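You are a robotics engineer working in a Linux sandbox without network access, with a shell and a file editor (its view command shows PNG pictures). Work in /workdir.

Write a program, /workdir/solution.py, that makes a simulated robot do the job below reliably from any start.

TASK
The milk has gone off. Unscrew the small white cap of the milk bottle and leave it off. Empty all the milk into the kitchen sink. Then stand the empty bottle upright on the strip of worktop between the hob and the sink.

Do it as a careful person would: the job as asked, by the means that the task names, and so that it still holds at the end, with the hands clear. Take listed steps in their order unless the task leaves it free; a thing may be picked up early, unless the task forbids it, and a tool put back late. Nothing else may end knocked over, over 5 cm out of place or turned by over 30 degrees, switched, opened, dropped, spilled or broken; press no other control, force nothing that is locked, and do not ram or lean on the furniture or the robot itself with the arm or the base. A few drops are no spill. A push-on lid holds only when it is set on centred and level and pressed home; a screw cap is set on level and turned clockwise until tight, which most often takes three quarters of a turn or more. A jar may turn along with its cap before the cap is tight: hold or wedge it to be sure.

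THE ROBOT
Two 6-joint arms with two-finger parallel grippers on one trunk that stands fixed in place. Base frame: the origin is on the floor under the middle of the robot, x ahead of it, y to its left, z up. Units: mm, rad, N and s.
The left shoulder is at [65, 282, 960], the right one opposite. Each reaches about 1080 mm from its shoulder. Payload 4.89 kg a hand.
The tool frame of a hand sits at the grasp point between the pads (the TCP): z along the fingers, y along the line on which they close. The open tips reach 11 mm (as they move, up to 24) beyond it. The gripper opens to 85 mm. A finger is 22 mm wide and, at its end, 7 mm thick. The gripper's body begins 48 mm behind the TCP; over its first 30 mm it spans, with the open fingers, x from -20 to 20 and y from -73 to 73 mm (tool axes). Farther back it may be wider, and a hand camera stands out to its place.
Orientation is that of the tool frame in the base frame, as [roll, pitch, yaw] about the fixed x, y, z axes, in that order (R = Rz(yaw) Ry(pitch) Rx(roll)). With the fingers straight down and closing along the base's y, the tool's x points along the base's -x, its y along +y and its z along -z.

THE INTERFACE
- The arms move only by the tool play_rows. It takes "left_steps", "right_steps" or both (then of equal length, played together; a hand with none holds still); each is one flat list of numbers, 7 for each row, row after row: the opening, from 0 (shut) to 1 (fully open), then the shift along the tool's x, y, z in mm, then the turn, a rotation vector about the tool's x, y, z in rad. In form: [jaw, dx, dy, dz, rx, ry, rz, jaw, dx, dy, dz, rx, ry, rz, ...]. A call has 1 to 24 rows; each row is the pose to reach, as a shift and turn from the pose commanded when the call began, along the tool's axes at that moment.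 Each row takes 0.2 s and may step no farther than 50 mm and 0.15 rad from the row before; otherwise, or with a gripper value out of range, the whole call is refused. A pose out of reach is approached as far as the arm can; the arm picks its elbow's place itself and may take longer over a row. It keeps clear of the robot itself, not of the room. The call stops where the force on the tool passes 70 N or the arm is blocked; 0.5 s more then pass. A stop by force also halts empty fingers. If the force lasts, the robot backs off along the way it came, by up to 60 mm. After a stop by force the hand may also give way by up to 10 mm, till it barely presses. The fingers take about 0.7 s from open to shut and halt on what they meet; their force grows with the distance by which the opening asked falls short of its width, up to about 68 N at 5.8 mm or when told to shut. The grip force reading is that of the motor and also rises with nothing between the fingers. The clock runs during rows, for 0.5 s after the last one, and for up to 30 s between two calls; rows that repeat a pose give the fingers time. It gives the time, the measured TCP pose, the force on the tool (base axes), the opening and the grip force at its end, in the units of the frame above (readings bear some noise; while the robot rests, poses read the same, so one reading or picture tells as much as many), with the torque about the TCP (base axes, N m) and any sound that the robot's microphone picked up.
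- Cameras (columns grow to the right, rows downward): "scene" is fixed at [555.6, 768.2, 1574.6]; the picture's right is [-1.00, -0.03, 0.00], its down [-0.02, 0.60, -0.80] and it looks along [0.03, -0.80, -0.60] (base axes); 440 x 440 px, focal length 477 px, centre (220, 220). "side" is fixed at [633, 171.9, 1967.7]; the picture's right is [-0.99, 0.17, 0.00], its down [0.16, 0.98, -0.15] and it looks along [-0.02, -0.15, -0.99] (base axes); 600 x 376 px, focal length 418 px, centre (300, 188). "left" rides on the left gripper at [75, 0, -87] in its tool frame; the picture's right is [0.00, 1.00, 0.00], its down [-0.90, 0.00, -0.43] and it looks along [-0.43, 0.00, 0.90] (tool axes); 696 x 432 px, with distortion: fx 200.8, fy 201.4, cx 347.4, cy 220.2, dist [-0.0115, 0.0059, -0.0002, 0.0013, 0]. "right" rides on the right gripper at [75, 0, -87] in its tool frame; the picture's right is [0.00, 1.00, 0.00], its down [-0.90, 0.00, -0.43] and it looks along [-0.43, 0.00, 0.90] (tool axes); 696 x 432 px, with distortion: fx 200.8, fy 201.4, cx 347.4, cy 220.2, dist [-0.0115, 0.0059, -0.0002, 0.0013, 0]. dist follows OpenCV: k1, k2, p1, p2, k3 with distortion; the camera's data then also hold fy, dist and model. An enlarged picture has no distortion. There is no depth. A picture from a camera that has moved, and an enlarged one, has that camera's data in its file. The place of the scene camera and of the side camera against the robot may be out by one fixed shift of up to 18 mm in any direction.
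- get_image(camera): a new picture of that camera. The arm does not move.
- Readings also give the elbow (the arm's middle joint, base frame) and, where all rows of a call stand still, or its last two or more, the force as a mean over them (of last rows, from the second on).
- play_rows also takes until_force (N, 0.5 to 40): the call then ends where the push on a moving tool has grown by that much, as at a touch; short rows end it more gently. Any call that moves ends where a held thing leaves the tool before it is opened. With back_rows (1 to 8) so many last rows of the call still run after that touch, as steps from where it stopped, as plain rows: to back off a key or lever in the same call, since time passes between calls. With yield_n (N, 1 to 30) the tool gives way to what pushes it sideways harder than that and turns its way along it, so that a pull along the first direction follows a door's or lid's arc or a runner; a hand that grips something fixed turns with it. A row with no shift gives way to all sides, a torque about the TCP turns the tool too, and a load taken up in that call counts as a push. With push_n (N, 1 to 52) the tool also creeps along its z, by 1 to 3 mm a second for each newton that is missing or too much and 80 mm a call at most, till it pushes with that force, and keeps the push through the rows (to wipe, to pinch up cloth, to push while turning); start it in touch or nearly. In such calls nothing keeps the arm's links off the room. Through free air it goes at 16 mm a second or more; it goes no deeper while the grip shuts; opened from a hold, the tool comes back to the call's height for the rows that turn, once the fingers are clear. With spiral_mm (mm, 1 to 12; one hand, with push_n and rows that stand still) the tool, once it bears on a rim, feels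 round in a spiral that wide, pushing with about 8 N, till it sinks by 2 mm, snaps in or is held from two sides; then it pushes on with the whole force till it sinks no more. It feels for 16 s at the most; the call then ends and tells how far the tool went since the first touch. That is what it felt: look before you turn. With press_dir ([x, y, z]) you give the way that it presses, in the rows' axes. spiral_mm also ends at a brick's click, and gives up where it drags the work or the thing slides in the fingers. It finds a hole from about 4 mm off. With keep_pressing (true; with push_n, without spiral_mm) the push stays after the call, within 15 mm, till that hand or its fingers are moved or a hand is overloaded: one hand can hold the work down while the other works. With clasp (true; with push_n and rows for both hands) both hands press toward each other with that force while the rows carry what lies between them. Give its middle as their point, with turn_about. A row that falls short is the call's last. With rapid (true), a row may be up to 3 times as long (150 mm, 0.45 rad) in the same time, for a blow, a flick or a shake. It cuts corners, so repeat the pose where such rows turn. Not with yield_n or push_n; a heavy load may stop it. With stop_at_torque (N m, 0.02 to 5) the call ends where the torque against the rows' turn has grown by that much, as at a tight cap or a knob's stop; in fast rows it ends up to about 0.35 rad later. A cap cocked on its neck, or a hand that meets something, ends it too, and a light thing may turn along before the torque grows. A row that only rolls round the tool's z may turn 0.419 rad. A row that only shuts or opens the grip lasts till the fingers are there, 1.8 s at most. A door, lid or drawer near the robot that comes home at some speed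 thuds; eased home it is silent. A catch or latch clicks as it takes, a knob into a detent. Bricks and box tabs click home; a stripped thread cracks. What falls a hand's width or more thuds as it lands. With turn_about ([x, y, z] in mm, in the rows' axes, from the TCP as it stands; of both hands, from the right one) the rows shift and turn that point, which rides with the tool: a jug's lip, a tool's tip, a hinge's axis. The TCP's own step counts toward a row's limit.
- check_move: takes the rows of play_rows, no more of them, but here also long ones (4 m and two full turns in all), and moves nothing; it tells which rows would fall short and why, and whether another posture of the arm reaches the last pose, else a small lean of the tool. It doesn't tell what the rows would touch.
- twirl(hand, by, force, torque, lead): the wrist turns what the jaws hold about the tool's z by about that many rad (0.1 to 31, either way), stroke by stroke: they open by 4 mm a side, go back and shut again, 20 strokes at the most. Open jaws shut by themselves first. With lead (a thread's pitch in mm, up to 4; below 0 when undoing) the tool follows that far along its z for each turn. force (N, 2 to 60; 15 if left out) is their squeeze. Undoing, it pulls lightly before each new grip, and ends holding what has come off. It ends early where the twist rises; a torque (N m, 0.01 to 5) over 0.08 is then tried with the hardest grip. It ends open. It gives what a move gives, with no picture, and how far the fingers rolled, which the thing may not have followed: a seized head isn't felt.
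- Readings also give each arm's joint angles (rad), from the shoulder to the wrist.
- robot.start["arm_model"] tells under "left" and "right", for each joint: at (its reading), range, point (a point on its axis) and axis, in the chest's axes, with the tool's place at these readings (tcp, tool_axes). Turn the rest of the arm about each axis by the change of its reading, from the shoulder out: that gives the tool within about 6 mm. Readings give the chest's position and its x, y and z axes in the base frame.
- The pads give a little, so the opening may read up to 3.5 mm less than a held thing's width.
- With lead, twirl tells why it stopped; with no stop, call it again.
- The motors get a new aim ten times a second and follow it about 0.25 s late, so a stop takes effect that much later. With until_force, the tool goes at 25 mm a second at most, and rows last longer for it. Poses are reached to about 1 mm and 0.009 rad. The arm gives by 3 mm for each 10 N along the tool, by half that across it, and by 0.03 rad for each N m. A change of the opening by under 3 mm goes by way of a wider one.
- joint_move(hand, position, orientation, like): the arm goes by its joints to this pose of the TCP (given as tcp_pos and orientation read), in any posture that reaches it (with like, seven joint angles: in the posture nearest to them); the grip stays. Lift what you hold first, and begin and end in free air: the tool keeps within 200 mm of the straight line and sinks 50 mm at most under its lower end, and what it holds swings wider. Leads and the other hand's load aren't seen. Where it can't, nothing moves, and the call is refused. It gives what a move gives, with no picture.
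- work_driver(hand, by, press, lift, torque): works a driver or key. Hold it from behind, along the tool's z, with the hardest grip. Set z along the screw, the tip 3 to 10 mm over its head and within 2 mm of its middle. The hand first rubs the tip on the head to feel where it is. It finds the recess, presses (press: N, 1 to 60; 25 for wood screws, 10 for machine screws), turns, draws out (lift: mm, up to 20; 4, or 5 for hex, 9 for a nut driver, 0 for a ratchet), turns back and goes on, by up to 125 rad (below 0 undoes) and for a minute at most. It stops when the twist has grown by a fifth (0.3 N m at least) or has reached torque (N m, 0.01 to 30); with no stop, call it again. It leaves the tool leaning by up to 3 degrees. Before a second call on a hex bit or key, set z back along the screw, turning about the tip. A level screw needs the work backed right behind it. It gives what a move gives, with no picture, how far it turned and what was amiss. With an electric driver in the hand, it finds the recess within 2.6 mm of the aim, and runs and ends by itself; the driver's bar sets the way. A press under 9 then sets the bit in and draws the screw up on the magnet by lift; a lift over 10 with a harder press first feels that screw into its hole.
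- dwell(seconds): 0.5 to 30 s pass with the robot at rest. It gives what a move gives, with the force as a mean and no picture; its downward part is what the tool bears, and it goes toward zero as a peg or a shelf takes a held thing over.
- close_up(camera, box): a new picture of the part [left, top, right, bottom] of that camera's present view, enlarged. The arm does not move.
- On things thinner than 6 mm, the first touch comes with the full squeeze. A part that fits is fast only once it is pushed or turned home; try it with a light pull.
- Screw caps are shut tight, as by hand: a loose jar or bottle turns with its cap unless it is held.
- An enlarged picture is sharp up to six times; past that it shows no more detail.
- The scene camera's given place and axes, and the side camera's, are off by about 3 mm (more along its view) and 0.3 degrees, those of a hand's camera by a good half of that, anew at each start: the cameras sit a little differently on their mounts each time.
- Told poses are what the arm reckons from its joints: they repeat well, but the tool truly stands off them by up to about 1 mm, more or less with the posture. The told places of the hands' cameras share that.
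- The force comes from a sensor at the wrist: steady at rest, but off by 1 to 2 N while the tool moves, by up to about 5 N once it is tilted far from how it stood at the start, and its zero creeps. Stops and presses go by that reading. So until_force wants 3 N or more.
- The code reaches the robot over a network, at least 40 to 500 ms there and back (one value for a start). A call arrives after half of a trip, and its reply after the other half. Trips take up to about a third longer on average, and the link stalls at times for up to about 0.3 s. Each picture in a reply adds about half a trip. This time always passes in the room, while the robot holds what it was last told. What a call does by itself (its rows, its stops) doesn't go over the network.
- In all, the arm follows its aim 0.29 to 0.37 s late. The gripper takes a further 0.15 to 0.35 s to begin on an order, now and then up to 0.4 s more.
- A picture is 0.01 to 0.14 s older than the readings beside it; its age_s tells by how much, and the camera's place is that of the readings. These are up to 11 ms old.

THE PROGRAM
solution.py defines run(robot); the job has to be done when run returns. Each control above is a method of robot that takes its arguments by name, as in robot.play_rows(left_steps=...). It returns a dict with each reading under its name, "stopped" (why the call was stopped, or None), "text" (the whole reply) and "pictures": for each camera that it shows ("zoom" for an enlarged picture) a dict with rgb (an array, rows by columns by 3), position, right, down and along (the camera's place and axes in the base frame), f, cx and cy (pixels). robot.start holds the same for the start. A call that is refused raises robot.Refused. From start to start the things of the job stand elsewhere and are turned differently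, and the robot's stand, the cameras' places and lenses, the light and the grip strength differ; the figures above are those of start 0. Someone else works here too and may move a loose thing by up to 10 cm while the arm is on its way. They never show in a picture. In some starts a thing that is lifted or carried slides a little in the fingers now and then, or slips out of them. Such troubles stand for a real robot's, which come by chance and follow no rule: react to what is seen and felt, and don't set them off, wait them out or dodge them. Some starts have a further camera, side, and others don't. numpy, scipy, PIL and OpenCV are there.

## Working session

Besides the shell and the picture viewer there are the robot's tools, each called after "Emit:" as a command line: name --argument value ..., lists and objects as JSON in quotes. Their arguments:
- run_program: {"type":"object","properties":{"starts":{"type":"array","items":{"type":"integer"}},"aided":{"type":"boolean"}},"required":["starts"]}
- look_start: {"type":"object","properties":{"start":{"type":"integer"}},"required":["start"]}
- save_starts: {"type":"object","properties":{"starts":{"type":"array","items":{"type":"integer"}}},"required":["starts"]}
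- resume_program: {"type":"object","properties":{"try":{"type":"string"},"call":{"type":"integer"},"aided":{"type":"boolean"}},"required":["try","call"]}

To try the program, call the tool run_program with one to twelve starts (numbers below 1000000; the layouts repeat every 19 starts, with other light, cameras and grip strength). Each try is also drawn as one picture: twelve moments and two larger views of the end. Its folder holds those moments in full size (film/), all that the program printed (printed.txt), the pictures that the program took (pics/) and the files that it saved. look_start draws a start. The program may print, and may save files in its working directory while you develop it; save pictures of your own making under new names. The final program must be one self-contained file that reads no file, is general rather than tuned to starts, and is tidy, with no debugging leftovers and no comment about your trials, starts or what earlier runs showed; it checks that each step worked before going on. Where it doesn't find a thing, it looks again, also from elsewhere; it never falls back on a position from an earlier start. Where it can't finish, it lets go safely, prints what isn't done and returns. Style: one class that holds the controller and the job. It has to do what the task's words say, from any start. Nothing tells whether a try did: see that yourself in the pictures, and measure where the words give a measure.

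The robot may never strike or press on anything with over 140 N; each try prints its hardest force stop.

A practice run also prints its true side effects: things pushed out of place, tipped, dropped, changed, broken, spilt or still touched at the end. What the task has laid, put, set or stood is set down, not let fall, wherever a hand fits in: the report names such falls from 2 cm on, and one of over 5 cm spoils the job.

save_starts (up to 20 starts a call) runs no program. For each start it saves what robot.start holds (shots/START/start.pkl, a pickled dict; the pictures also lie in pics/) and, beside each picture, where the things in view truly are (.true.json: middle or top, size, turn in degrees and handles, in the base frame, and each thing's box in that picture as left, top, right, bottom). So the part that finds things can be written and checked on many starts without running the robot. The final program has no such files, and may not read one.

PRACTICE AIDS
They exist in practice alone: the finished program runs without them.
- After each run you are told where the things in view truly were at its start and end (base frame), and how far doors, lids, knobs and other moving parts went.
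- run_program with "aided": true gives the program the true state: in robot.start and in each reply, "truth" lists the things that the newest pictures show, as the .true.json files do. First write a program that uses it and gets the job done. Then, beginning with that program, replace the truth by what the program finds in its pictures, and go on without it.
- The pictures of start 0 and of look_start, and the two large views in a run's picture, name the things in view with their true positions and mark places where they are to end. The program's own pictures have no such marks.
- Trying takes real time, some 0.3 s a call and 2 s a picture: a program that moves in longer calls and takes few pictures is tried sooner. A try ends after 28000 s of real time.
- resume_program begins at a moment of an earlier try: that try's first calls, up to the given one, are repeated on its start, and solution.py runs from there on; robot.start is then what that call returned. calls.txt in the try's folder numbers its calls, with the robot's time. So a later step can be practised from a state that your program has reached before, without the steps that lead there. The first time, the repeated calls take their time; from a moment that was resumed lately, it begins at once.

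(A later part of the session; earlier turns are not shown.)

```bash
cd /workdir && wc -l dev/main.py && cat dev/main.py | sed -n 1,420p
```

```text
668 dev/main.py
"""Uncap the milk bottle, empty it into the sink and stand it between hob and sink.

The right hand holds the bottle from the side, camera uppermost; the left hand
unscrews the cap from above. Things are found by fitting their outlines to the
pictures. Units: mm, rad, N and s, in the base frame.
"""
import itertools

import cv2
import numpy as np
from scipy.ndimage import map_coordinates, minimum_filter1d
from scipy.spatial.transform import Rotation

UP = np.array([0.0, 0.0, 1.0])

# Sizes of the things; pairs are (front to back, left to right).
HOB_SIZE, HOB_SETBACK = np.array([491.0, 288.0]), 104.0
BOWL_SIZE, RIM_WIDTH = np.array([326.0, 454.0]), 38.0
BODY_RADIUS, NECK_RADIUS, CAP_RADIUS, WALL = 31.0, 18.0, 21.6, 1.9
SHOULDER_AT, NECK_AT, MOUTH_AT = 157.0, 201.5, 220.0
CAP_HEIGHT, CAP_TOP = 14.0, 223.0

# How they are handled.
GRIP_AT = 100.0           # height of the grip on the bottle
CAP_GRIP = 4.0            # TCP over the cap's top; the finger tips then just cover its side
CLEARANCE = 30.0          # of the carried bottle over the worktop
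POUR_HEADING = 0.5        # of the right hand, from the kitchen's back direction
FIRST_FLOW, FULL_TILT = 1.0, 2.15
EMPTY_WEIGHT = 3.2        # the most that the bottle weighs without milk

# Least outline scores that count as found.
HOB_SEEN, SINK_SEEN, STANDING_SEEN, HELD_SEEN = 0.32, 0.15, 0.34, 0.27


def unit(vectors):
    return vectors / np.maximum(np.linalg.norm(vectors, axis=-1, keepdims=True), 1e-9)


def level(angle):
    """The horizontal unit vector at this angle from the base's x axis."""
    return np.stack([np.cos(angle), np.sin(angle), np.zeros_like(angle, dtype=float)], -1)


def turn(x=0.0, y=0.0, z=0.0):
    return Rotation.from_rotvec([x, y, z]).as_matrix()


def from_above(heading, lean=0.0):
    """Tool axes with the fingers down, leaning toward the heading, and the camera behind."""
    return turn(z=heading) @ turn(y=np.pi - lean)


def from_side(heading, roll=0.0, dip=0.0):
    """Tool axes with the fingers level along the heading and, unrolled, the camera on top."""
    return np.column_stack([UP, level(heading - np.pi / 2), level(heading)]) @ turn(z=roll) @ turn(y=-dip)


def make_view(picture, camera):
    """A picture with its brightness scaled so that white things are near 1."""
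    grey = cv2.GaussianBlur(picture["rgb"].astype(np.float32).mean(axis=2), (0, 0), 0.7)
    axes = {key: np.asarray(picture[key], float) for key in ("position", "right", "down", "along")}
    return {**picture, **axes, "grey": grey / max(np.percentile(grey, 97), 1.0),
            "on_hand": camera in ("left", "right")}


def project(view, points):
    """Columns and rows of points, and which of them the picture shows clear of its own hand."""
    rays = points - view["position"]
    depth = rays @ view["along"]
    x = rays @ view["right"] / np.maximum(depth, 1.0)
    y = rays @ view["down"] / np.maximum(depth, 1.0)
    r2 = x * x + y * y
    seen = (depth > 1.0) & (r2 < 5.0)
    if view["on_hand"]:
        seen &= y < np.interp(abs(x), [0.31, 0.33, 0.48, 0.70, 1.10, 1.75], [0.62, 0.12, 0.12, 0.36, 0.42, 0.85])
    if view.get("dist") is not None:
        k1, k2, p1, p2, k3 = view["dist"]
        gain = 1 + r2 * (k1 + r2 * (k2 + r2 * k3))
        x, y = (x * gain + 2 * p1 * x * y + p2 * (r2 + 2 * x * x),
                y * gain + 2 * p2 * x * y + p1 * (r2 + 2 * y * y))
    column = view["cx"] + view["f"] * x
    row = view["cy"] + view.get("fy", view["f"]) * y
    height, width = view["grey"].shape
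    return column, row, seen & (column > 1) & (column < width - 1) & (row > 1) & (row < height - 1)


def brightness(view, points):
    """The brightness at points, NaN where the picture doesn't show them."""
    column, row, seen = project(view, points)
    places = [np.where(seen, row, 1) - 0.5, np.where(seen, column, 1) - 0.5]
    return np.where(seen, map_coordinates(view["grey"], places, order=1), np.nan)


def edge_strength(view, points, normals, gap, contrast):
    """How much brighter it is just inside an outline than just outside it, from -1 to 1."""
    pixel = np.linalg.norm(points - view["position"], axis=-1, keepdims=True) / view["f"]
    reach = normals * np.maximum(gap, 0.8 * pixel)
    step = brightness(view, points - reach) - brightness(view, points + reach)
    return step / (abs(step) + contrast)


def unbroken_edge(view, points, normals, gap):
    """The strength of edges that run on through neighbouring points; one that is darker inside counts less."""
    strengths = edge_strength(view, points, normals, gap, 0.05)
    lighter, darker = (minimum_filter1d(np.nan_to_num(sign * strengths, nan=1.0), 3) for sign in (1, -0.5))
    return np.where(np.isnan(strengths), np.nan, np.maximum(lighter, darker))


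def seen_mean(strengths, least):
    """The mean along each outline over what is in view; with under that least part in view it counts for less."""
    seen = np.isfinite(strengths).sum(axis=1)
    return np.nansum(strengths, axis=1) / np.maximum(seen, least * strengths.shape[1])


def best_fit(score, guess, span, step, gap, halvings, keep=6):
    """Coarse-to-fine grid search within guess +- span; gives the best parameters and their score."""
    step = np.array(step, float)
    counts = np.round(np.array(span) / step).astype(int)
    grid = np.array(list(itertools.product(*[range(-n, n + 1) for n in counts])))
    near = np.array(list(itertools.product(*[range(-2, 3) if free else [0] for free in span])))
    trials = guess + grid * step
    for _ in range(halvings + 1):
        scores = np.concatenate([score(part, gap) for part in np.array_split(trials, len(trials) // 2000 + 1)])
        best = trials[np.argsort(-scores)[:keep]]
        step, gap = step / 2, gap / 2
        trials = np.unique((best[:, None] + near * step).reshape(-1, len(step)).round(6), axis=0)
    return best[0], scores.max()


def rectangle(size, sides=((1, 0), (-1, 0), (0, 1), (0, -1))):
    """Rows of x, y and outward normal along the given sides of a rectangle round the origin."""
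    along = np.linspace(-0.42, 0.42, 9)
    normals = np.repeat(sides, len(along), axis=0)
    return np.hstack([(normals / 2 + np.tile(along, len(sides))[:, None] * normals[:, ::-1]) * size, normals])


def fixture_score(views, outline, trials, gap):
    """Evidence for a level outline that is lighter along its normals; trials are rows of x, y, z, yaw."""
    axes = np.stack([level(trials[:, 3]), level(trials[:, 3] + np.pi / 2)], 1)
    points, normals = trials[:, None, :3] + outline[:, :2] @ axes, outline[:, 2:] @ axes
    return -seen_mean(np.hstack([edge_strength(view, points, normals, gap, 0.3) for view in views]), 0.8)


def bottle_score(view, feet, axes, gap, capped):
    """Evidence for the bottle's silhouette with its foot at each of feet, rising along axes."""
    top, top_radius = (CAP_TOP, CAP_RADIUS) if capped else (MOUTH_AT, NECK_RADIUS)
    heights = np.r_[np.arange(15, 110, 12), np.arange(110, top - 1, 4.0)][:, None]
    radii = np.interp(heights, [SHOULDER_AT, NECK_AT], [BODY_RADIUS, NECK_RADIUS])
    radii[heights > CAP_TOP - CAP_HEIGHT] = top_radius
    taper = (NECK_RADIUS - BODY_RADIUS) / (NECK_AT - SHOULDER_AT) * ((heights > SHOULDER_AT) & (heights < NECK_AT))
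    feet, axes = feet[:, None], np.broadcast_to(axes, feet.shape)[:, None]
    eye_height = np.sum((view["position"] - feet) * axes, axis=-1, keepdims=True)
    eye = view["position"] - feet - eye_height * axes
    toward = unit(eye)
    across = np.cross(axes, toward)
    cos = np.clip((radii + taper * (eye_height - heights)) / (np.linalg.norm(eye, axis=-1, keepdims=True) + 1e-9), -1, 1)
    parts = []
    for side, inset in itertools.product((-1, 1), (0, WALL)):
        outward = cos * toward + side * np.sqrt(1 - cos ** 2) * across
        parts.append(unbroken_edge(view, feet + heights * axes + (radii - inset) * outward, outward, gap))
    arc = np.linspace(-1.1, 1.1, 30)[:, None]
    for height, radius, way in ((top, top_radius, 1), (0, BODY_RADIUS - WALL, -1)):
        outward = np.sin(arc) * across + np.cos(arc) * toward * np.sign(way * (height - eye_height))
        parts.append(unbroken_edge(view, feet + height * axes + radius * outward, way * axes + 0.7 * outward, gap))
    return seen_mean(np.hstack(parts), 0.55)


class MilkJob:
    """The controller and the job. A step that goes wrong raises RuntimeError and is tried again."""

    def __init__(self, robot):
        self.robot = robot
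        self.state = dict(robot.start)
        self.jaws = {"left": 1.0, "right": 1.0}
        self.corner = self.yaw = None    # the kitchen's frame: the hob's front corner nearest the sink
        self.bowl = None                 # the middle of the sink bowl in that frame
        self.heading = None              # of the right hand when it takes the bottle
        self.foot = None                 # where the bottle was last seen standing
        self.hold = None                 # the bottle in the hand: grip height, offsets along y and z, lean
        self.free_force = 0.0            # upward force on the empty right hand
        self.capped = True

    # ---- Arms

    def call(self, control, **arguments):
        reply = getattr(self.robot, control)(**arguments)
        self.state.update(reply)
        return reply

    def pose(self, hand):
        axes = Rotation.from_euler("xyz", self.state[f"{hand}_orientation"]).as_matrix()
        return np.array(self.state[f"{hand}_tcp_pos"], float), axes

    def width(self, hand):
        return self.state[f"{hand}_width"]

    def rows(self, hand, poses):
        position, axes = self.pose(hand)
        rows = [[self.jaws[hand], *(axes.T @ (p - position)), *Rotation.from_matrix(axes.T @ a).as_rotvec()]
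                for p, a in poses]
        return {f"{hand}_steps": np.ravel(rows).tolist()}

    def in_reach(self, hand, *poses):
        return "fall short" not in self.robot.check_move(**self.rows(hand, poses))["text"]

    def move(self, hand, position, axes=None, step=35.0, swing=0.12, touch=None):
        """Move in a straight line. With touch (N), stop at such a force and tell whether it came."""
        axes = self.pose(hand)[1] if axes is None else axes
        options = {"until_force": touch} if touch else {}
        for _ in range(12):
            start, start_axes = self.pose(hand)
            shift, rotation = position - start, Rotation.from_matrix(start_axes.T @ axes).as_rotvec()
            count = int(max(np.linalg.norm(shift) / step, np.linalg.norm(rotation) / swing)) + 1
            parts = np.arange(1, min(count, 24) + 1) / count
            poses = [(start + part * shift, start_axes @ turn(*(part * rotation))) for part in parts]
            stopped = self.call("play_rows", **self.rows(hand, poses), **options)["stopped"]
            if stopped and touch and "as was asked" in stopped:
                return True
            if stopped:
                raise RuntimeError(stopped)
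            if count <= 24 and np.linalg.norm(position - self.pose(hand)[0]) < 5:
                return False
        raise RuntimeError(f"the {hand} hand can't reach its place")

    def set_jaws(self, hand, opening):
        self.jaws[hand] = opening
        self.call("play_rows", **{f"{hand}_steps": [opening, 0, 0, 0, 0, 0, 0] * 2})

    def load(self, seconds=0.5):
        """The weight that the right hand bears."""
        return self.free_force - self.call("dwell", seconds=seconds)["right_wrist_force"][2]

    def look(self, camera):
        return make_view(self.call("get_image", camera=camera)["pictures"][camera], camera)

    # ---- The kitchen

    def spot(self, back, left, up=0.0):
        """The point that lies so far from the hob's corner."""
        return self.corner + turn(z=self.yaw) @ [back, left, up]

    def in_kitchen(self, point):
        return (point - self.corner) @ turn(z=self.yaw)

    def strip_width(self):
        return -self.bowl[1] - BOWL_SIZE[1] / 2 - RIM_WIDTH

    def strip_spot(self, back=95.0, up=0.0):
        """A point on the middle line of the strip between hob and sink."""
        return self.spot(back, -self.strip_width() / 2, up)

    def cap_spot(self):
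        """The bare worktop in front of the hob."""
        return self.spot(-HOB_SETBACK / 2 + 10, 90)

    def fit_kitchen(self, views, guess, span, step, gap):
        """Find the hob, with the worktop's edge before it, and the sink to its right; tell how well they show."""
        front_edge = rectangle(HOB_SIZE + [2 * HOB_SETBACK, 0], [(-1, 0)]) * [1, 1, -1, -1]
        hob_outline = np.vstack([rectangle(HOB_SIZE), front_edge])
        hob, _ = best_fit(lambda t, g: fixture_score(views, hob_outline, t, g), guess, span, step, gap, 3, keep=4)
        sides = [(-1, 0), (0, 1), (0, -1)]
        sink_outline = np.vstack([rectangle(BOWL_SIZE, sides), rectangle(BOWL_SIZE + 2 * RIM_WIDTH, sides)])
        guess = np.r_[hob[:3] + 700 * level(hob[3] - np.pi / 2), hob[3]]
        sink, sink_score = best_fit(lambda t, g: fixture_score(views, sink_outline, t, g),
                                    guess, [120, 220, 0, 0], [10, 10, 1, 1], 16, 1)
        self.yaw = hob[3]
        self.corner = hob[:3] - turn(z=self.yaw) @ np.r_[HOB_SIZE / 2, 0]
        self.bowl = self.in_kitchen(sink[:3])[:2]
        hob_score = fixture_score(views, rectangle(HOB_SIZE), hob[None], 12)[0]
        return min(hob_score / HOB_SEEN, sink_score / SINK_SEEN)

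    def survey(self):
        """Find the kitchen from afar, then measure it from both hands' lookouts."""
        views = [make_view(picture, camera) for camera, picture in self.robot.start["pictures"].items()]
        start = self.pose("left")[0]
        for shift, lean in (([0, 0, 0], 0.55), ([30, 60, 20], 0.7), ([-30, 30, 0], 0.4)):
            self.move("left", start + shift, from_above(0, lean))
            view = self.look("left")
            if self.fit_kitchen(views + [view, view], [900, 400, 910, 0], [300, 450, 40, 0.2], [25, 25, 40, 0.1], 32) < 0.6:
                continue
            self.left_to_lookout()
            self.right_to_lookout()
            near_views = [self.look("left"), self.look("right"), view]
            guess = np.r_[self.spot(*HOB_SIZE / 2), self.yaw]
            if self.fit_kitchen(near_views, guess, [40, 40, 30, 0.04], [10, 10, 10, 0.02], 16) > 1:
                return
        raise RuntimeError("the hob and the sink were not found")

    def left_to_lookout(self):
        self.move("left", self.strip_spot(back=-70, up=365), from_above(self.yaw, 0.4))

    def right_to_lookout(self, swerve=0.0):
        """Bring the right hand, level and with its wrist turned over, to where it sees the whole strip."""
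        middle = self.strip_spot()
        mount = np.array(self.robot.start["arm_model"]["right"]["point"][0]) + self.state["chest position"]
        self.heading = np.arctan2(middle[1] - mount[1], middle[0] - mount[0])
        axes = from_side(self.heading + swerve, dip=0.02)
        position = middle - 400 * level(self.heading + swerve) + 250 * UP
        if self.state["right_joint angles"][5] < 0:
            self.move("right", position, axes)
        else:
            self.call("joint_move", hand="right", position=position.tolist(),
                      orientation=Rotation.from_matrix(axes).as_euler("xyz").tolist(),
                      like=[0.3, -0.2, 0.0, 2.0, 0.2, -1.1, 0.0])

    # ---- Finding and taking the bottle

    def fit_standing(self, view, guess, span):
        """The foot of the bottle if the view shows it standing within span of the guess, which wins a near tie."""
        def score(feet, gap):
            change = np.minimum(0.002 * np.linalg.norm(feet - guess, axis=1), 0.06)
            return bottle_score(view, feet, UP, gap, self.capped) - change

        rough, _ = best_fit(score, guess, [span, span, 0], [4, 4, 1], 4, 1)
        away = unit((rough - view["position"]) * [1, 1, 0])
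        axes = np.array([away, np.cross(UP, away), UP])
        shift, found = best_fit(lambda t, gap: score(rough + t @ axes, gap), 0.0, [80, 9, 9], [4, 1, 3], 1, 1)
        return rough + shift @ axes if found > STANDING_SEEN else None

    def find_bottle(self):
        """Look for the standing bottle from the lookout, and from either side of it."""
        for swerve in (0.0, -0.25, 0.2):
            self.right_to_lookout(swerve)
            foot = self.fit_standing(self.look("right"), self.strip_spot(), 240)
            if foot is not None:
                return foot
        raise RuntimeError("the bottle is not to be seen standing on the worktop")

    def held_bottle(self, holds, position, axes):
        """Feet and axes of the bottle for the given holds of a hand at this pose."""
        height, across, ahead, lean = np.moveaxis(np.asarray(holds)[..., None], -2, 0)
        axis = np.cos(lean) * axes[:, 0] + np.sin(lean) * axes[:, 2]
        return position + across * axes[:, 1] + ahead * axes[:, 2] - height * axis, axis

    def fit_hold(self, expected, span):
        """How the bottle lies between the right fingers, or None if the hand's camera doesn't show it."""
        view = self.look("right")
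        pose = self.pose("right")

        def score(holds, gap):
            change = np.minimum(abs(holds - expected) @ [0.002, 0.0, 0.002, 0.3], 0.06)
            return bottle_score(view, *self.held_bottle(holds, *pose), gap, self.capped) - change

        hold, found = best_fit(score, expected, span, [4, 1, 2, 0.04], 1, 1)
        return hold if found > HELD_SEEN else None

    def back_off(self, distance):
        """Draw the right hand straight back till it is that far from where the bottle stood."""
        position, axes = self.pose("right")
        ahead = unit(axes[:, 2] * [1, 1, 0])
        way = distance - (self.foot - position) @ ahead
        if way > 5:
            self.move("right", position - way * ahead, step=20)

    def approach_bottle(self):
        """Close in on the bottle, looking after every step; False if it is lost or has come too near."""
        axes = from_side(self.heading)
        for distance in (230, 160, 105, 62, 62, 62):
            self.move("right", self.foot + GRIP_AT * UP - distance * axes[:, 2], axes, step=25)
            before, foot = self.foot, self.fit_standing(self.look("right"), self.foot, 130)
            if foot is None:
                return False
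            self.foot = foot
            if distance < 70 and np.linalg.norm(foot - before) < 8:
                return not self.move("right", foot + GRIP_AT * UP, axes, step=5, touch=5)
            if (foot - self.pose("right")[0]) @ axes[:, 2] < 50:
                return False
        return False

    def grip_bottle(self):
        """Centre the open fingers on the bottle that stands between them and shut them."""
        for _ in range(4):
            position, axes = self.pose("right")
            hold = self.fit_hold(np.array([position[2] - self.foot[2], 0, 0, 0]), [8, 12, 30, 0])
            if hold is None:
                return False
            self.foot = self.held_bottle(hold, position, axes)[0]
            if np.all(abs(hold[:3] - [GRIP_AT, 0, 0]) < [6, 2.5, 5]):
                break
            self.move("right", self.foot + GRIP_AT * UP, step=5, touch=5)
        else:
            return False
        self.free_force -= self.load()
        self.set_jaws("right", 0.0)
        if abs(self.width("right") - 2 * BODY_RADIUS) < 7:
            self.hold = self.fit_hold(hold * [1, 0, 1, 1], [4, 4, 6, 0])
        if self.hold is None:
            self.release()
        return self.hold is not None

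    def take_bottle(self):
        for _ in range(6):
            if self.foot is not None:
                self.back_off(240)
            self.foot = self.find_bottle()
            if self.approach_bottle() and self.grip_bottle():
                return
        raise RuntimeError("the bottle could not be gripped")

    # ---- Carrying the bottle

    def check_hold(self):
        """Make sure that the bottle is still held, and measure how it now lies in the fingers."""
        if self.width("right") < NECK_RADIUS:
            raise RuntimeError("the bottle has slipped out of the fingers")
        hold = self.fit_hold(self.hold, [48, 1, 8, 0.36])
        if hold is not None:
            self.hold = hold

    def has_slid(self):
        return abs(self.hold[0] - GRIP_AT) > 22 or abs(self.hold[3]) > 0.12

    def hand_over(self, spot, axes, clearance=CLEARANCE):
        """Where the hand must be, turned so, for the bottle's foot to clear the spot by that much."""
        foot, axis = self.held_bottle(self.hold * [1, 0, 1, 1], np.zeros(3), axes)
        return spot - foot + (clearance + BODY_RADIUS * np.hypot(axis[0], axis[1])) * UP

    def spot_below(self):
        """The point of the worktop under the held bottle's foot."""
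        foot = self.held_bottle(self.hold * [1, 0, 1, 1], *self.pose("right"))[0]
```

```bash
cd /workdir && cat dev/main.py | sed -n 420,1000p
```

```text
        foot = self.held_bottle(self.hold * [1, 0, 1, 1], *self.pose("right"))[0]
        return np.r_[foot[:2], self.corner[2]]

    def upright_axes(self, heading=None):
        """Tool axes that hold the bottle upright, also if it leans in the fingers."""
        if heading is None:
            ahead = self.pose("right")[1][:, 2]
            heading = np.arctan2(ahead[1], ahead[0])
        lean = self.hold[3] if abs(self.hold[3]) > 0.08 else 0.0
        return from_side(heading, dip=max(-lean, -0.12))

    def lift(self):
        """Raise the bottle just clear of the worktop; grip it anew if it has slid far."""
        extra = 0.0
        for _ in range(8):
            if self.has_slid():
                self.regrip()
                extra = 0.0
            axes = self.upright_axes()
            self.move("right", self.hand_over(self.spot_below(), axes, CLEARANCE + extra), axes, step=4)
            self.check_hold()
            wanted = self.hand_over(self.spot_below(), axes)[2]
            if self.pose("right")[0][2] > wanted - 6 and not self.has_slid():
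                if self.load() > 1.0:
                    return
                extra += 4.0
        raise RuntimeError("the bottle doesn't come up with the hand")

    def carry(self, spot, heading):
        """Carry the bottle upright to just over the spot, in short legs that end at any touch."""
        self.lift()
        for _ in range(16):
            way = spot - self.spot_below()
            part = min(1.0, 70 / max(np.linalg.norm(way), 1.0))
            axes = self.upright_axes(heading)
            goal = self.hand_over(self.spot_below() + part * way, axes)
            touched = self.move("right", goal, axes, step=5, swing=0.03, touch=3.5)
            self.check_hold()
            if touched or self.pose("right")[0][2] < self.hand_over(spot, axes)[2] - 6:
                self.lift()
            elif part == 1.0:
                return
        raise RuntimeError("the bottle could not be carried to its place")

    def set_down(self):
        """Lower the upright bottle till the worktop bears it."""
        spot, axes = self.spot_below(), self.upright_axes()
        if abs(axes[2, 2] - self.pose("right")[1][2, 2]) > 0.03:
            self.move("right", self.hand_over(spot, axes), axes, step=5, swing=0.04)
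        for _ in range(4):
            if self.load() < 0.9:
                self.foot = self.spot_below()
                return
            if not self.move("right", self.hand_over(spot, axes, -12), axes, step=1.5, touch=3.5):
                break
        raise RuntimeError("the bottle doesn't meet the worktop")

    def release(self):
        self.set_jaws("right", 0.8)
        self.set_jaws("right", 1.0)
        self.hold = None

    def regrip(self):
        """Stand the bottle where it is and grip it at the proper height again."""
        self.set_down()
        self.release()
        ahead = self.pose("right")[1][:, 2]
        self.move("right", self.foot + GRIP_AT * UP, from_side(np.arctan2(ahead[1], ahead[0])), step=8, swing=0.05)
        if not self.grip_bottle():
            raise RuntimeError("the bottle could not be gripped anew")

    # ---- The cap

    def holds_cap(self):
        return self.jaws["left"] == 0 and abs(self.width("left") - 2 * CAP_RADIUS) < 5

    def over_cap(self, height):
        """The left hand's pose that far above its grip on the cap, with its camera clear of the right hand's."""
        foot, axis = self.held_bottle(self.hold * [1, 0, 1, 0], *self.pose("right"))
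        return foot + CAP_TOP * axis + (CAP_GRIP + height) * UP, from_above(self.heading - np.pi / 2)

    def unscrew_cap(self):
        """Twist the cap off the standing, held bottle and lift it clear of the neck."""
        crowded = np.linalg.norm(self.spot_below() - self.cap_spot()) < 135
        if crowded or not self.in_reach("left", self.over_cap(40), self.over_cap(0)):
            self.carry(self.strip_spot(back=40), self.heading)
        self.set_down()
        self.set_jaws("left", 1.0)
        self.move("left", *self.over_cap(40))
        if self.move("left", *self.over_cap(0), step=5, touch=6):
            raise RuntimeError("the left fingers met the bottle's top")
        self.set_jaws("left", 0.0)
        if abs(self.width("left") - 2 * NECK_RADIUS + 1) < 3:
            self.capped = False
            return
        if not self.holds_cap():
            raise RuntimeError("the left fingers missed the cap")
        for _ in range(3):
            reply = self.call("twirl", hand="left", by=-20, force=40, torque=2, lead=-3)
            if "come off" in reply["text"]:
                break
        else:
            raise RuntimeError("the cap doesn't come off")
        if self.move("left", self.pose("left")[0] + 22 * UP, step=4, touch=8) or not self.holds_cap():
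            raise RuntimeError("the cap doesn't come up with the hand")
        self.capped = False

    def put_cap_down(self):
        """Carry the cap to the worktop, unwinding the wrist on the way, and set it down."""
        position, axes = self.pose("left")
        spot = self.cap_spot()
        wound = self.state["left_joint angles"][6]
        for part in (0.5, 1.0):
            self.move("left", position + part * (spot - position) * [1, 1, 0], axes @ turn(z=part * wound), step=20)
        self.move("left", spot + (CAP_HEIGHT + CAP_GRIP + 20) * UP, step=25)
        if not self.holds_cap():
            raise RuntimeError("the cap has slipped out of the fingers")
        self.move("left", spot + (CAP_HEIGHT + CAP_GRIP - 10) * UP, step=2, touch=4)

    def withdraw_left(self):
        """Open the left hand and take it straight up, then back to its lookout."""
        if self.jaws["left"] == 0:
            self.set_jaws("left", 0.75)
        position, axes = self.pose("left")
        position[2] = max(position[2], self.corner[2] + CAP_TOP + 40)
        self.move("left", position)
        wound = self.state["left_joint angles"][6]
        if abs(wound) > 1.5:
            self.move("left", position, axes @ turn(z=wound / 2))
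        self.jaws["left"] = 1.0
        self.left_to_lookout()

    # ---- The job

    def remove_cap(self):
        self.unscrew_cap()
        if self.holds_cap():
            self.put_cap_down()
        self.withdraw_left()

    def pouring_spot(self, tilt):
        """Where the foot is at this tilt: on the worktop's side of the rim, with the mouth well over the bowl."""
        toward = level(POUR_HEADING - np.pi / 2)
        advance = 50 * np.clip(tilt / FIRST_FLOW, 0, 1)
        back = self.bowl[0] - 20 - (MOUTH_AT + 50) * toward[0]
        left = -self.strip_width() + BODY_RADIUS + 10
        return self.spot(*([back, left, 0] + advance * toward))

    def tilt_to(self, tilt, swing, touch=None):
        """Roll the bottle about its foot, which stays low over the worktop and the sink's rim."""
        axes = from_side(self.yaw + POUR_HEADING, roll=tilt)
        for attempt in range(4):
            position = self.hand_over(self.pouring_spot(tilt), axes, CLEARANCE + 5 * attempt)
            position[2] = max(position[2], self.corner[2] + 105)
            touched = self.move("right", position, axes, step=8, swing=swing, touch=touch)
            if touched:
                self.move("right", self.pose("right")[0] + CLEARANCE * UP, step=4)
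            self.check_hold()
            if not touched:
                return
        raise RuntimeError("the bottle meets something as it tilts")

    def tilt(self):
        axes = self.pose("right")[1]
        return np.arctan2(-axes[2, 1], axes[2, 0])

    def raise_bottle(self):
        for tilt in (1.5, FIRST_FLOW, 0.66, 0.33, 0.0):
            if tilt < self.tilt() - 0.05:
                self.tilt_to(tilt, 0.06, touch=3.5 if tilt < FIRST_FLOW else None)

    def empty_bottle(self):
        self.carry(self.pouring_spot(0), self.yaw + POUR_HEADING)
        for tilt in (0.33, 0.66, FIRST_FLOW, 1.3, 1.6, 1.9, FULL_TILT):
            if self.has_slid():
                raise RuntimeError("the bottle has slid in the fingers")
            if tilt <= FIRST_FLOW:
                self.tilt_to(tilt, 0.05, touch=4)
            else:
                self.tilt_to(tilt, 0.0135)
        weight = self.load(3)
        for _ in range(10):
            before, weight = weight, self.load(3)
            if before - weight < 0.15:
                break
        self.raise_bottle()
        if self.load(2) > EMPTY_WEIGHT:
            raise RuntimeError("the bottle is still too heavy to be empty")

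    def stand_bottle(self):
        goal = self.strip_spot()
        self.carry(goal, self.heading)
        self.set_down()
        self.release()
        self.back_off(170)
        foot = self.fit_standing(self.look("right"), goal, 130)
        if foot is None or abs(self.in_kitchen(foot)[1] / self.strip_width() + 0.5) > 0.25:
            raise RuntimeError("the bottle doesn't stand on the strip")

    def recover(self):
        """After a mishap, bring both hands to a state from which a step can begin."""
        if self.holds_cap() and not self.capped:
            self.put_cap_down()
        self.withdraw_left()
        if self.hold is not None and self.width("right") < NECK_RADIUS:
            self.foot = self.spot_below()
            self.release()
        if self.hold is not None:
            self.raise_bottle()

    def let_go(self):
        """Stand a bottle that is still held on the worktop and take the hands away."""
        self.recover()
        if self.hold is not None:
            self.set_down()
            self.release()
            self.back_off(170)

    def attempt(self, step):
        """Run a step; tell whether it went through."""
        try:
            step()
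        except (RuntimeError, self.robot.Refused) as trouble:
            print(f"Trouble: {trouble}")
            return False
        return True

    def persist(self, step):
        """Do a step with the bottle in hand, recovering and trying again if it fails."""
        for _ in range(4):
            if (self.hold is not None or self.attempt(self.take_bottle)) and self.attempt(step):
                return True
            self.attempt(self.recover)
        return False

    def run(self):
        steps = [("take the cap off", self.remove_cap),
                 ("empty the milk into the sink", self.empty_bottle),
                 ("stand the bottle between hob and sink", self.stand_bottle)]
        if self.attempt(self.survey):
            while steps and self.persist(steps[0][1]):
                steps.pop(0)
            if steps:
                self.attempt(self.let_go)
        print("Not done: " + "; ".join(name for name, _ in steps) if steps else "Done.")


def run(robot):
    MilkJob(robot).run()
```

```bash
cd /workdir && cat dev/debug_tail.py dev/inject_tail.py; cat dev/summ.py
```

```text
# ======== development wrapper ========
import pickle as _pk, sys as _sys
_bf = best_fit
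def best_fit(*a, **k):
    r = _bf(*a, **k)
    print('      fit', _sys._getframe(1).f_code.co_name, np.round(r[0], 2).tolist(), round(float(r[1]), 2))
    return r
class Debug(MilkJob):
    n = 0
    T = {}
    def call(s, control, **k):
        r = MilkJob.call(s, control, **k); s.n += 1
        T = {t['name']: t for t in r.get('truth', [])}; s.T.update(T)
        h = 'left' if 'left_steps' in k or k.get('hand') == 'left' or k.get('camera') == 'left' else 'right'
        f = _sys._getframe(1); names = []
        while f.f_code.co_name not in ('attempt', 'run'): names.append(f.f_code.co_name); f = f.f_back
        print(s.n, '<'.join(names[:3]), h[0], s.state['time'], *[s.state[h + '_' + k] for k in ('tcp_pos', 'wrist_force', 'width', 'grasp_force')], *[(n[-3:], [int(x) for x in T[n]['centre']], T[n]['tilt']) for n in ('milk bottle', 'milk bottle cap') if n in T and (h == 'left' or n[-1] == 'e')])
        x = [l[:110] for l in r['text'].split('\n') if not l.startswith(('left_', 'right_', 'chest', 'time', 'right joints', 'left joints'))]
        if x and control not in ('get_image', 'close_up'): print('   !!', x)
        for c, p in r.get('pictures', {}).items():
            _pk.dump((p, dict(s.T), {k: v for k, v in s.state.items() if k.startswith(('left', 'right'))}), open('p%03d.pkl' % s.n, 'wb'))
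        return r
    def fit_kitchen(s, *a):
        r = MilkJob.fit_kitchen(s, *a); print('      kitchen', round(r, 2)); return r
def run(robot):
    j = Debug(robot); j.T.update({t['name']: t for t in robot.start.get('truth', [])}); j.run(); print('\n' * 3000)


# ======== fault injection (development only) ========
_L = [(677,290),(730,266),(702,255),(707,259),(732,216),(711,256),(684,200),(724,265),(756,223),(711,244),(674,327),(733,265),(701,228),(730,216),(729,253),(737,222),(764,152),(677,212),(732,229)]
_S = {0:('move<carry<empty_bottle',1),1:('move<tilt_to<empty_bottle',1),2:('move<tilt_to<empty_bottle',2),3:('move<tilt_to<empty_bottle',3),4:('move<tilt_to<empty_bottle',5),
      5:('move<tilt_to<raise_bottle',3),6:('move<carry<stand_bottle',1),7:('move<unscrew_cap<remove_cap',3),8:('move<put_cap_down<remove_cap',1),11:('move<tilt_to<raise_bottle',5)}
class Inject(Debug):
    cnt = 0; looks = 0
    def layout(s):
        c = s.T['milk bottle']['centre']
        if not hasattr(s, 'lay'): s.lay = int(np.argmin(np.linalg.norm(np.array(_L) - c[:2], axis=1)))
        return s.lay
    def rows(s, hand, poses):
        r = MilkJob.rows(s, hand, poses)
        f = _sys._getframe(1); names = []
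        while f.f_code.co_name not in ('attempt', 'run'): names.append(f.f_code.co_name); f = f.f_back
        key, n = _S.get(s.layout(), ('', 0))
        if '<'.join(names[:3]) == key:
            s.cnt += 1
            if s.cnt == n:
                a = np.array(r[hand + '_steps']).reshape(-1, 7); k = max(1, len(a) // 4)
                a[k:min(k + 4, len(a) - 1), 0] = 0.79 if hand == 'right' else 0.58
                print('INJECT', len(a)); r = {hand + '_steps': a.ravel().tolist()}
        return r
    def fit_standing(s, view, guess, span):
        s.looks += 1; L = s.layout()
        sh = {9: (2, [45, -75, 0]), 10: (5, [-60, -65, 0]), 12: (3, [35, 35, 0]), 13: (4, [-70, 40, 0])}.get(L)
        if sh and s.looks <= sh[0]:
            print('INJECT'); return np.array(s.T['milk bottle']['centre']) - [0, 0, 110] + sh[1]
        return MilkJob.fit_standing(s, view, guess, span)
def run(robot):
    j = Inject(robot); j.T.update({t['name']: t for t in robot.start.get('truth', [])}); j.run(); print('\n' * 3000)
import sys,re,glob
for d in sorted(glob.glob(f'/workdir/runs/{sys.argv[1]}_start*'),key=lambda d:int(d.split('start')[-1])):
    L=[l for l in open(d+'/printed.txt').read().split('\n') if l.strip()]
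    holds=[eval(re.search(r'\[.*\]',l).group())+[float(l.split()[-1])] for l in L if 'fit fit_hold' in l]
    print(d.split('/')[-1],'kit',[l.split()[-1] for l in L if 'kitchen ' in l and 'fit' not in l],'h',' '.join('%d'%h[0] for h in holds),'minsc',min([h[-1] for h in holds] or [0]),'maxlean',max([abs(h[3]) for h in holds] or [0]))
    for l in L:
        if l.startswith(('Trouble','Not done','Done')) or 'left the tool' in l or 'sound' in l or 'leaves' in l: print('     ',l[:200])
```

```bash
cd /workdir && grep -v '^\s*$' runs/011_start39/printed.txt | grep -n -A32 INJECT | cut -c1-230
```

```text
66:INJECT 7
67-43 move<tilt_to<empty_bottle r 101.2 [743.7, 174.4, 1044.5] [2.5, -2.2, 0.0] 67.9 0.5 ('tle', [742, 177, 1021], 2)
68-   !! ['stopped in row 3 (right hand): the force on the tool changed by as much as was asked; the commanded pose now l']
69-44 move<tilt_to<empty_bottle r 103.6 [744.3, 174.0, 1073.4] [3.3, -3.4, -7.5] 61.6 81.1 ('tle', [744, 176, 1049], 3)
70-45 look<fit_hold<check_hold r 103.6 [744.3, 174.0, 1073.4] [3.3, -3.4, -7.5] 61.6 81.1 ('tle', [744, 176, 1049], 3)
71-      fit fit_hold [133.9, -1.0, -4.0, 0.06] 0.43
72-46 move<tilt_to<empty_bottle r 107.6 [774.1, 132.8, 1084.6] [3.0, -3.5, -7.3] 61.6 81.4 ('tle', [771, 140, 1062], 18)
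73-47 look<fit_hold<check_hold r 107.6 [774.1, 132.8, 1084.6] [3.0, -3.5, -7.3] 61.6 81.4 ('tle', [771, 140, 1062], 18)
74-      fit fit_hold [133.9, -0.5, -1.0, -0.0] 0.46
75-Trouble: the bottle has slid in the fingers
76-48 move<withdraw_left<recover l 109.7 [594.9, 247.0, 1278.1] [-1.5, -0.9, 0.1] 84.7 0.1 ('tle', [771, 140, 1062], 18) ('cap', [624, 445, 917], 0)
77-49 move<left_to_lookout<withdraw_left l 110.7 [594.9, 247.0, 1278.1] [-1.5, -0.9, 0.0] 84.7 0.0 ('tle', [771, 140, 1062], 18) ('cap', [624, 445, 917], 0)
78-50 move<tilt_to<raise_bottle r 113.9 [736.1, 180.6, 1076.6] [3.9, -3.8, -7.3] 61.6 81.2 ('tle', [737, 181, 1053], 1)
79-51 look<fit_hold<check_hold r 113.9 [736.1, 180.6, 1076.6] [3.9, -3.8, -7.3] 61.6 81.2 ('tle', [737, 181, 1053], 1)
80-      fit fit_hold [133.9, -0.5, -1.0, 0.0] 0.49
81-52 load<set_down<regrip r 116.3 [736.1, 180.6, 1076.9] [3.9, -3.6, -7.4] 61.6 81.4 ('tle', [737, 181, 1053], 1)
82-53 move<set_down<regrip r 122.0 [736.6, 180.4, 1044.4] [3.7, -4.0, -4.9] 61.6 80.6 ('tle', [737, 181, 1020], 1)
83-   !! ['stopped in row 24 (right hand): the force on the tool changed by as much as was asked; the commanded pose now ']
84-54 load<set_down<regrip r 123.2 [736.6, 180.4, 1044.4] [3.7, -4.2, -5.8] 61.6 81.0 ('tle', [737, 181, 1020], 1)
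85-55 move<set_down<regrip r 124.5 [736.1, 180.4, 1044.3] [3.7, -4.6, -3.4] 61.6 81.5 ('tle', [737, 181, 1020], 1)
86-   !! ['stopped in row 3 (right hand): the force on the tool changed by as much as was asked; the commanded pose now l']
87-56 load<set_down<regrip r 125.7 [736.2, 180.5, 1044.4] [3.7, -4.3, -5.8] 61.6 80.5 ('tle', [737, 181, 1020], 1)
88-57 move<set_down<regrip r 127.0 [736.2, 180.3, 1044.3] [3.8, -4.0, -3.6] 61.6 81.3 ('tle', [737, 181, 1020], 1)
89-   !! ['stopped in row 3 (right hand): the force on the tool changed by as much as was asked; the commanded pose now l']
90-58 load<set_down<regrip r 128.2 [736.2, 180.4, 1044.3] [3.5, -4.1, -5.5] 61.6 81.3 ('tle', [737, 181, 1020], 1)
91-59 move<set_down<regrip r 129.6 [736.2, 180.2, 1044.3] [3.8, -3.8, -3.3] 61.6 81.5 ('tle', [737, 181, 1020], 1)
92-   !! ['stopped in row 3 (right hand): the force on the tool changed by as much as was asked; the commanded pose now l']
93-Trouble: the bottle doesn't meet the worktop
94-60 move<withdraw_left<recover l 130.6 [594.8, 247.0, 1278.1] [-0.7, -0.5, -0.1] 84.7 0.0 ('tle', [737, 181, 1020], 1) ('cap', [624, 445, 917], 0)
95-61 move<left_to_lookout<withdraw_left l 131.7 [594.8, 247.0, 1278.1] [-0.8, -0.4, 0.0] 84.7 0.0 ('tle', [737, 181, 1020], 1) ('cap', [624, 445, 917], 0)
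96-62 load<set_down<regrip r 132.9 [736.3, 180.3, 1044.3] [3.5, -3.5, -5.4] 61.6 81.2 ('tle', [737, 181, 1020], 1)
97-63 move<set_down<regrip r 134.2 [736.3, 180.1, 1044.3] [3.8, -3.8, -3.4] 61.6 81.3 ('tle', [737, 181, 1020], 1)
98-   !! ['stopped in row 3 (right hand): the force on the tool changed by as much as was asked; the commanded pose now l']
```

```bash
cd /workdir && grep -v '^\s*$' runs/011_start45/printed.txt | grep -n -B14 -A26 INJECT | cut -c1-330
```

```text
33-17 move<approach_bottle<take_bottle r 24.0 [726.7, 266.1, 1009.7] [-6.8, -1.5, 0.8] 85.2 0.0 ('tle', [724, 265, 1020], 0)
34-18 look<fit_hold<grip_bottle r 24.0 [726.7, 266.1, 1009.7] [-6.8, -1.5, 0.8] 85.2 0.0 ('tle', [724, 265, 1020], 0)
35-      fit fit_hold [100.2, -0.5, -2.0, 0.0] 0.56
36-19 load<grip_bottle<take_bottle r 25.5 [726.7, 266.0, 1009.6] [-6.6, -1.8, 0.8] 85.2 0.0 ('tle', [724, 265, 1020], 0)
37-20 set_jaws<grip_bottle<take_bottle r 27.8 [726.2, 266.1, 1009.8] [-6.7, -1.9, 0.8] 61.2 70.9 ('tle', [725, 264, 1020], 0)
38-21 look<fit_hold<grip_bottle r 27.8 [726.2, 266.1, 1009.8] [-6.7, -1.9, 0.8] 61.2 70.9 ('tle', [725, 264, 1020], 0)
39-      fit fit_hold [100.2, 1.5, -2.0, 0.0] 0.57
40-22 load<set_down<unscrew_cap r 29.2 [726.2, 266.1, 1009.7] [-6.6, -2.1, 1.0] 61.2 70.3 ('tle', [725, 264, 1020], 0)
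41-23 set_jaws<unscrew_cap<remove_cap l 30.3 [603.6, 186.5, 1274.3] [-2.4, -1.2, 0.2] 85.2 0.1 ('tle', [725, 264, 1020], 0) ('cap', [725, 264, 1127], 0)
42-24 move<unscrew_cap<remove_cap l 32.6 [724.2, 265.6, 1177.1] [-0.3, -0.8, -0.3] 85.2 0.1 ('tle', [725, 264, 1020], 0) ('cap', [726, 264, 1127], 0)
43-25 move<unscrew_cap<remove_cap l 35.2 [724.4, 264.5, 1136.7] [0.3, -0.1, 0.2] 85.2 0.1 ('tle', [725, 264, 1020], 0) ('cap', [725, 264, 1127], 0)
44-26 set_jaws<unscrew_cap<remove_cap l 37.3 [724.4, 264.8, 1136.8] [0.2, -0.5, 0.6] 42.3 70.4 ('tle', [725, 264, 1020], 0) ('cap', [725, 264, 1127], 0)
45-27 unscrew_cap<remove_cap l 62.3 [725.6, 263.6, 1145.4] [-0.1, 0.5, 0.3] 42.3 71.5 ('tle', [725, 264, 1020], 0) ('cap', [725, 264, 1135], 0)
46-   !! ['fingers rolled: -6.632', 'strokes: 3', 'stopped: it has come off its thread and is still held']
47:INJECT 6
48-28 move<unscrew_cap<remove_cap l 64.9 [725.5, 263.9, 1166.8] [-0.1, 0.6, -0.4] 0.0 58.6 ('tle', [725, 264, 1020], 0) ('cap', [725, 264, 1130], 0)
49-Trouble: the cap doesn't come up with the hand
50-29 set_jaws<withdraw_left<recover l 66.8 [725.5, 263.8, 1166.8] [0.1, 0.2, -0.6] 64.5 0.0 ('tle', [725, 264, 1020], 0) ('cap', [725, 264, 1130], 0)
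51-30 move<withdraw_left<recover l 67.8 [725.2, 263.8, 1175.9] [-0.3, -1.1, 0.2] 64.5 0.1 ('tle', [725, 264, 1020], 0) ('cap', [725, 264, 1130], 0)
52-31 move<withdraw_left<recover l 70.9 [725.6, 263.8, 1175.8] [-0.4, 0.5, 0.0] 64.5 0.0 ('tle', [725, 264, 1020], 0) ('cap', [725, 264, 1130], 0)
53-32 move<left_to_lookout<withdraw_left l 74.0 [594.8, 185.9, 1278.0] [-1.3, -0.4, 0.1] 85.2 0.0 ('tle', [725, 264, 1020], 0) ('cap', [725, 264, 1130], 0)
54-33 load<set_down<unscrew_cap r 75.3 [726.3, 266.3, 1009.7] [-6.2, -1.4, 0.8] 61.2 70.6 ('tle', [725, 264, 1020], 0)
55-34 set_jaws<unscrew_cap<remove_cap l 76.4 [595.0, 186.0, 1277.9] [-1.5, -0.8, -0.3] 85.2 0.1 ('tle', [725, 264, 1020], 0) ('cap', [725, 264, 1130], 0)
56-35 move<unscrew_cap<remove_cap l 78.7 [723.9, 264.5, 1175.5] [-0.6, -0.8, 0.5] 85.2 0.1 ('tle', [725, 264, 1020], 0) ('cap', [725, 264, 1130], 0)
57-36 move<unscrew_cap<remove_cap l 81.1 [724.3, 265.7, 1137.4] [0.5, 0.1, 0.5] 85.2 0.0 ('tle', [725, 264, 1020], 0) ('cap', [725, 264, 1130], 0)
58-37 set_jaws<unscrew_cap<remove_cap l 83.2 [724.2, 265.5, 1137.5] [-0.3, -0.7, 0.5] 42.0 70.9 ('tle', [725, 264, 1020], 0) ('cap', [725, 264, 1130], 0)
59-38 unscrew_cap<remove_cap l 98.2 [724.0, 264.5, 1137.9] [0.0, -0.6, 0.2] 62.1 0.1 ('tle', [726, 264, 1020], 0) ('cap', [726, 264, 1130], 0)
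60-   !! ['fingers rolled: -0.175', 'strokes: 2', 'stopped: the twist at the wrist rose to the torque asked for']
61-39 unscrew_cap<remove_cap l 113.4 [724.5, 264.1, 1138.3] [0.3, -0.4, -0.1] 62.4 0.0 ('tle', [726, 264, 1020], 0) ('cap', [726, 264, 1130], 0)
62-   !! ['fingers rolled: -0.14', 'strokes: 2', 'stopped: the twist at the wrist rose to the torque asked for']
63-40 unscrew_cap<remove_cap l 129.4 [724.3, 264.0, 1139.2] [0.1, -1.1, -0.2] 63.3 0.1 ('tle', [726, 264, 1020], 0) ('cap', [725, 264, 1130], 0)
64-   !! ['fingers rolled: -0.157', 'strokes: 2', 'stopped: the twist at the wrist rose to the torque asked for']
65-Trouble: the cap doesn't come off
66-41 set_jaws<withdraw_left<recover l 131.1 [724.3, 263.9, 1139.3] [0.1, -0.9, -0.3] 64.5 0.1 ('tle', [726, 264, 1020], 0) ('cap', [725, 264, 1130], 0)
67-42 move<withdraw_left<recover l 132.3 [724.3, 263.6, 1175.5] [0.6, -0.7, -0.4] 64.5 0.1 ('tle', [726, 264, 1020], 0) ('cap', [725, 264, 1130], 0)
68-43 move<left_to_lookout<withdraw_left l 134.2 [593.9, 186.5, 1277.5] [-2.6, -0.3, -0.2] 85.2 0.1 ('tle', [725, 264, 1020], 0) ('cap', [725, 264, 1130], 0)
69-44 load<set_down<unscrew_cap r 135.5 [726.4, 266.1, 1009.7] [-6.3, -2.0, 1.3] 58.8 72.0 ('tle', [725, 264, 1020], 0)
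70-45 set_jaws<unscrew_cap<remove_cap l 136.7 [594.0, 186.5, 1277.6] [-2.0, -0.1, 0.0] 85.2 0.0 ('tle', [725, 264, 1020], 0) ('cap', [725, 264, 1130], 0)
71-46 move<unscrew_cap<remove_cap l 139.0 [725.2, 264.7, 1176.2] [0.5, -0.8, 0.1] 85.2 0.1 ('tle', [725, 264, 1020], 0) ('cap', [725, 264, 1130], 0)
72-47 move<unscrew_cap<remove_cap l 141.3 [725.3, 265.1, 1136.9] [0.9, -0.7, 0.7] 85.2 0.1 ('tle', [725, 264, 1020], 0) ('cap', [725, 264, 1130], 0)
73-48 set_jaws<unscrew_cap<remove_cap l 143.3 [724.9, 264.7, 1137.3] [-0.1, -0.3, 3.1] 42.9 71.3 ('tle', [725, 264, 1020], 0) ('cap', [725, 264, 1130], 0)
```

```bash
cd /workdir && sed -n 24,45p runs/011_start45/calls.txt | cut -c1-200; cp solution.py dev/sol_inject_011.py
cat > solution.py <<'EOF'
def show(r):
    T={t['name']:t for t in r.get('truth',[])}
    print(r['time'],r['left_tcp_pos'],r['left_wrist_force'],r['left_ft_torque'],r['left_width'],r['stopped'],[(T[n]['centre'],T[n]['tilt']) for n in ('milk bottle cap',) if n in T])
def run(robot):
    show(robot.start)
    rows=[]
    for i in range(1,7): rows+=[0,0,0,-4*i,0,0,0]
    show(robot.play_rows(left_steps=rows,until_force=8))
    show(robot.get_image(camera='right'))
EOF
```

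```text
24 30.3 s play_rows
25 32.6 s play_rows
26 35.2 s play_rows
27 37.3 s play_rows
28 62.3 s twirl
29 64.9 s play_rows
30 66.8 s play_rows
31 67.8 s play_rows
32 70.9 s play_rows
33 74.0 s play_rows
34 74.2 s check_move
35 75.3 s dwell
36 76.4 s play_rows
37 78.7 s play_rows
38 81.1 s play_rows
39 83.2 s play_rows
40 98.2 s twirl
41 113.4 s twirl
42 129.4 s twirl
43 131.1 s play_rows
44 132.3 s play_rows
45 134.2 s play_rows
```

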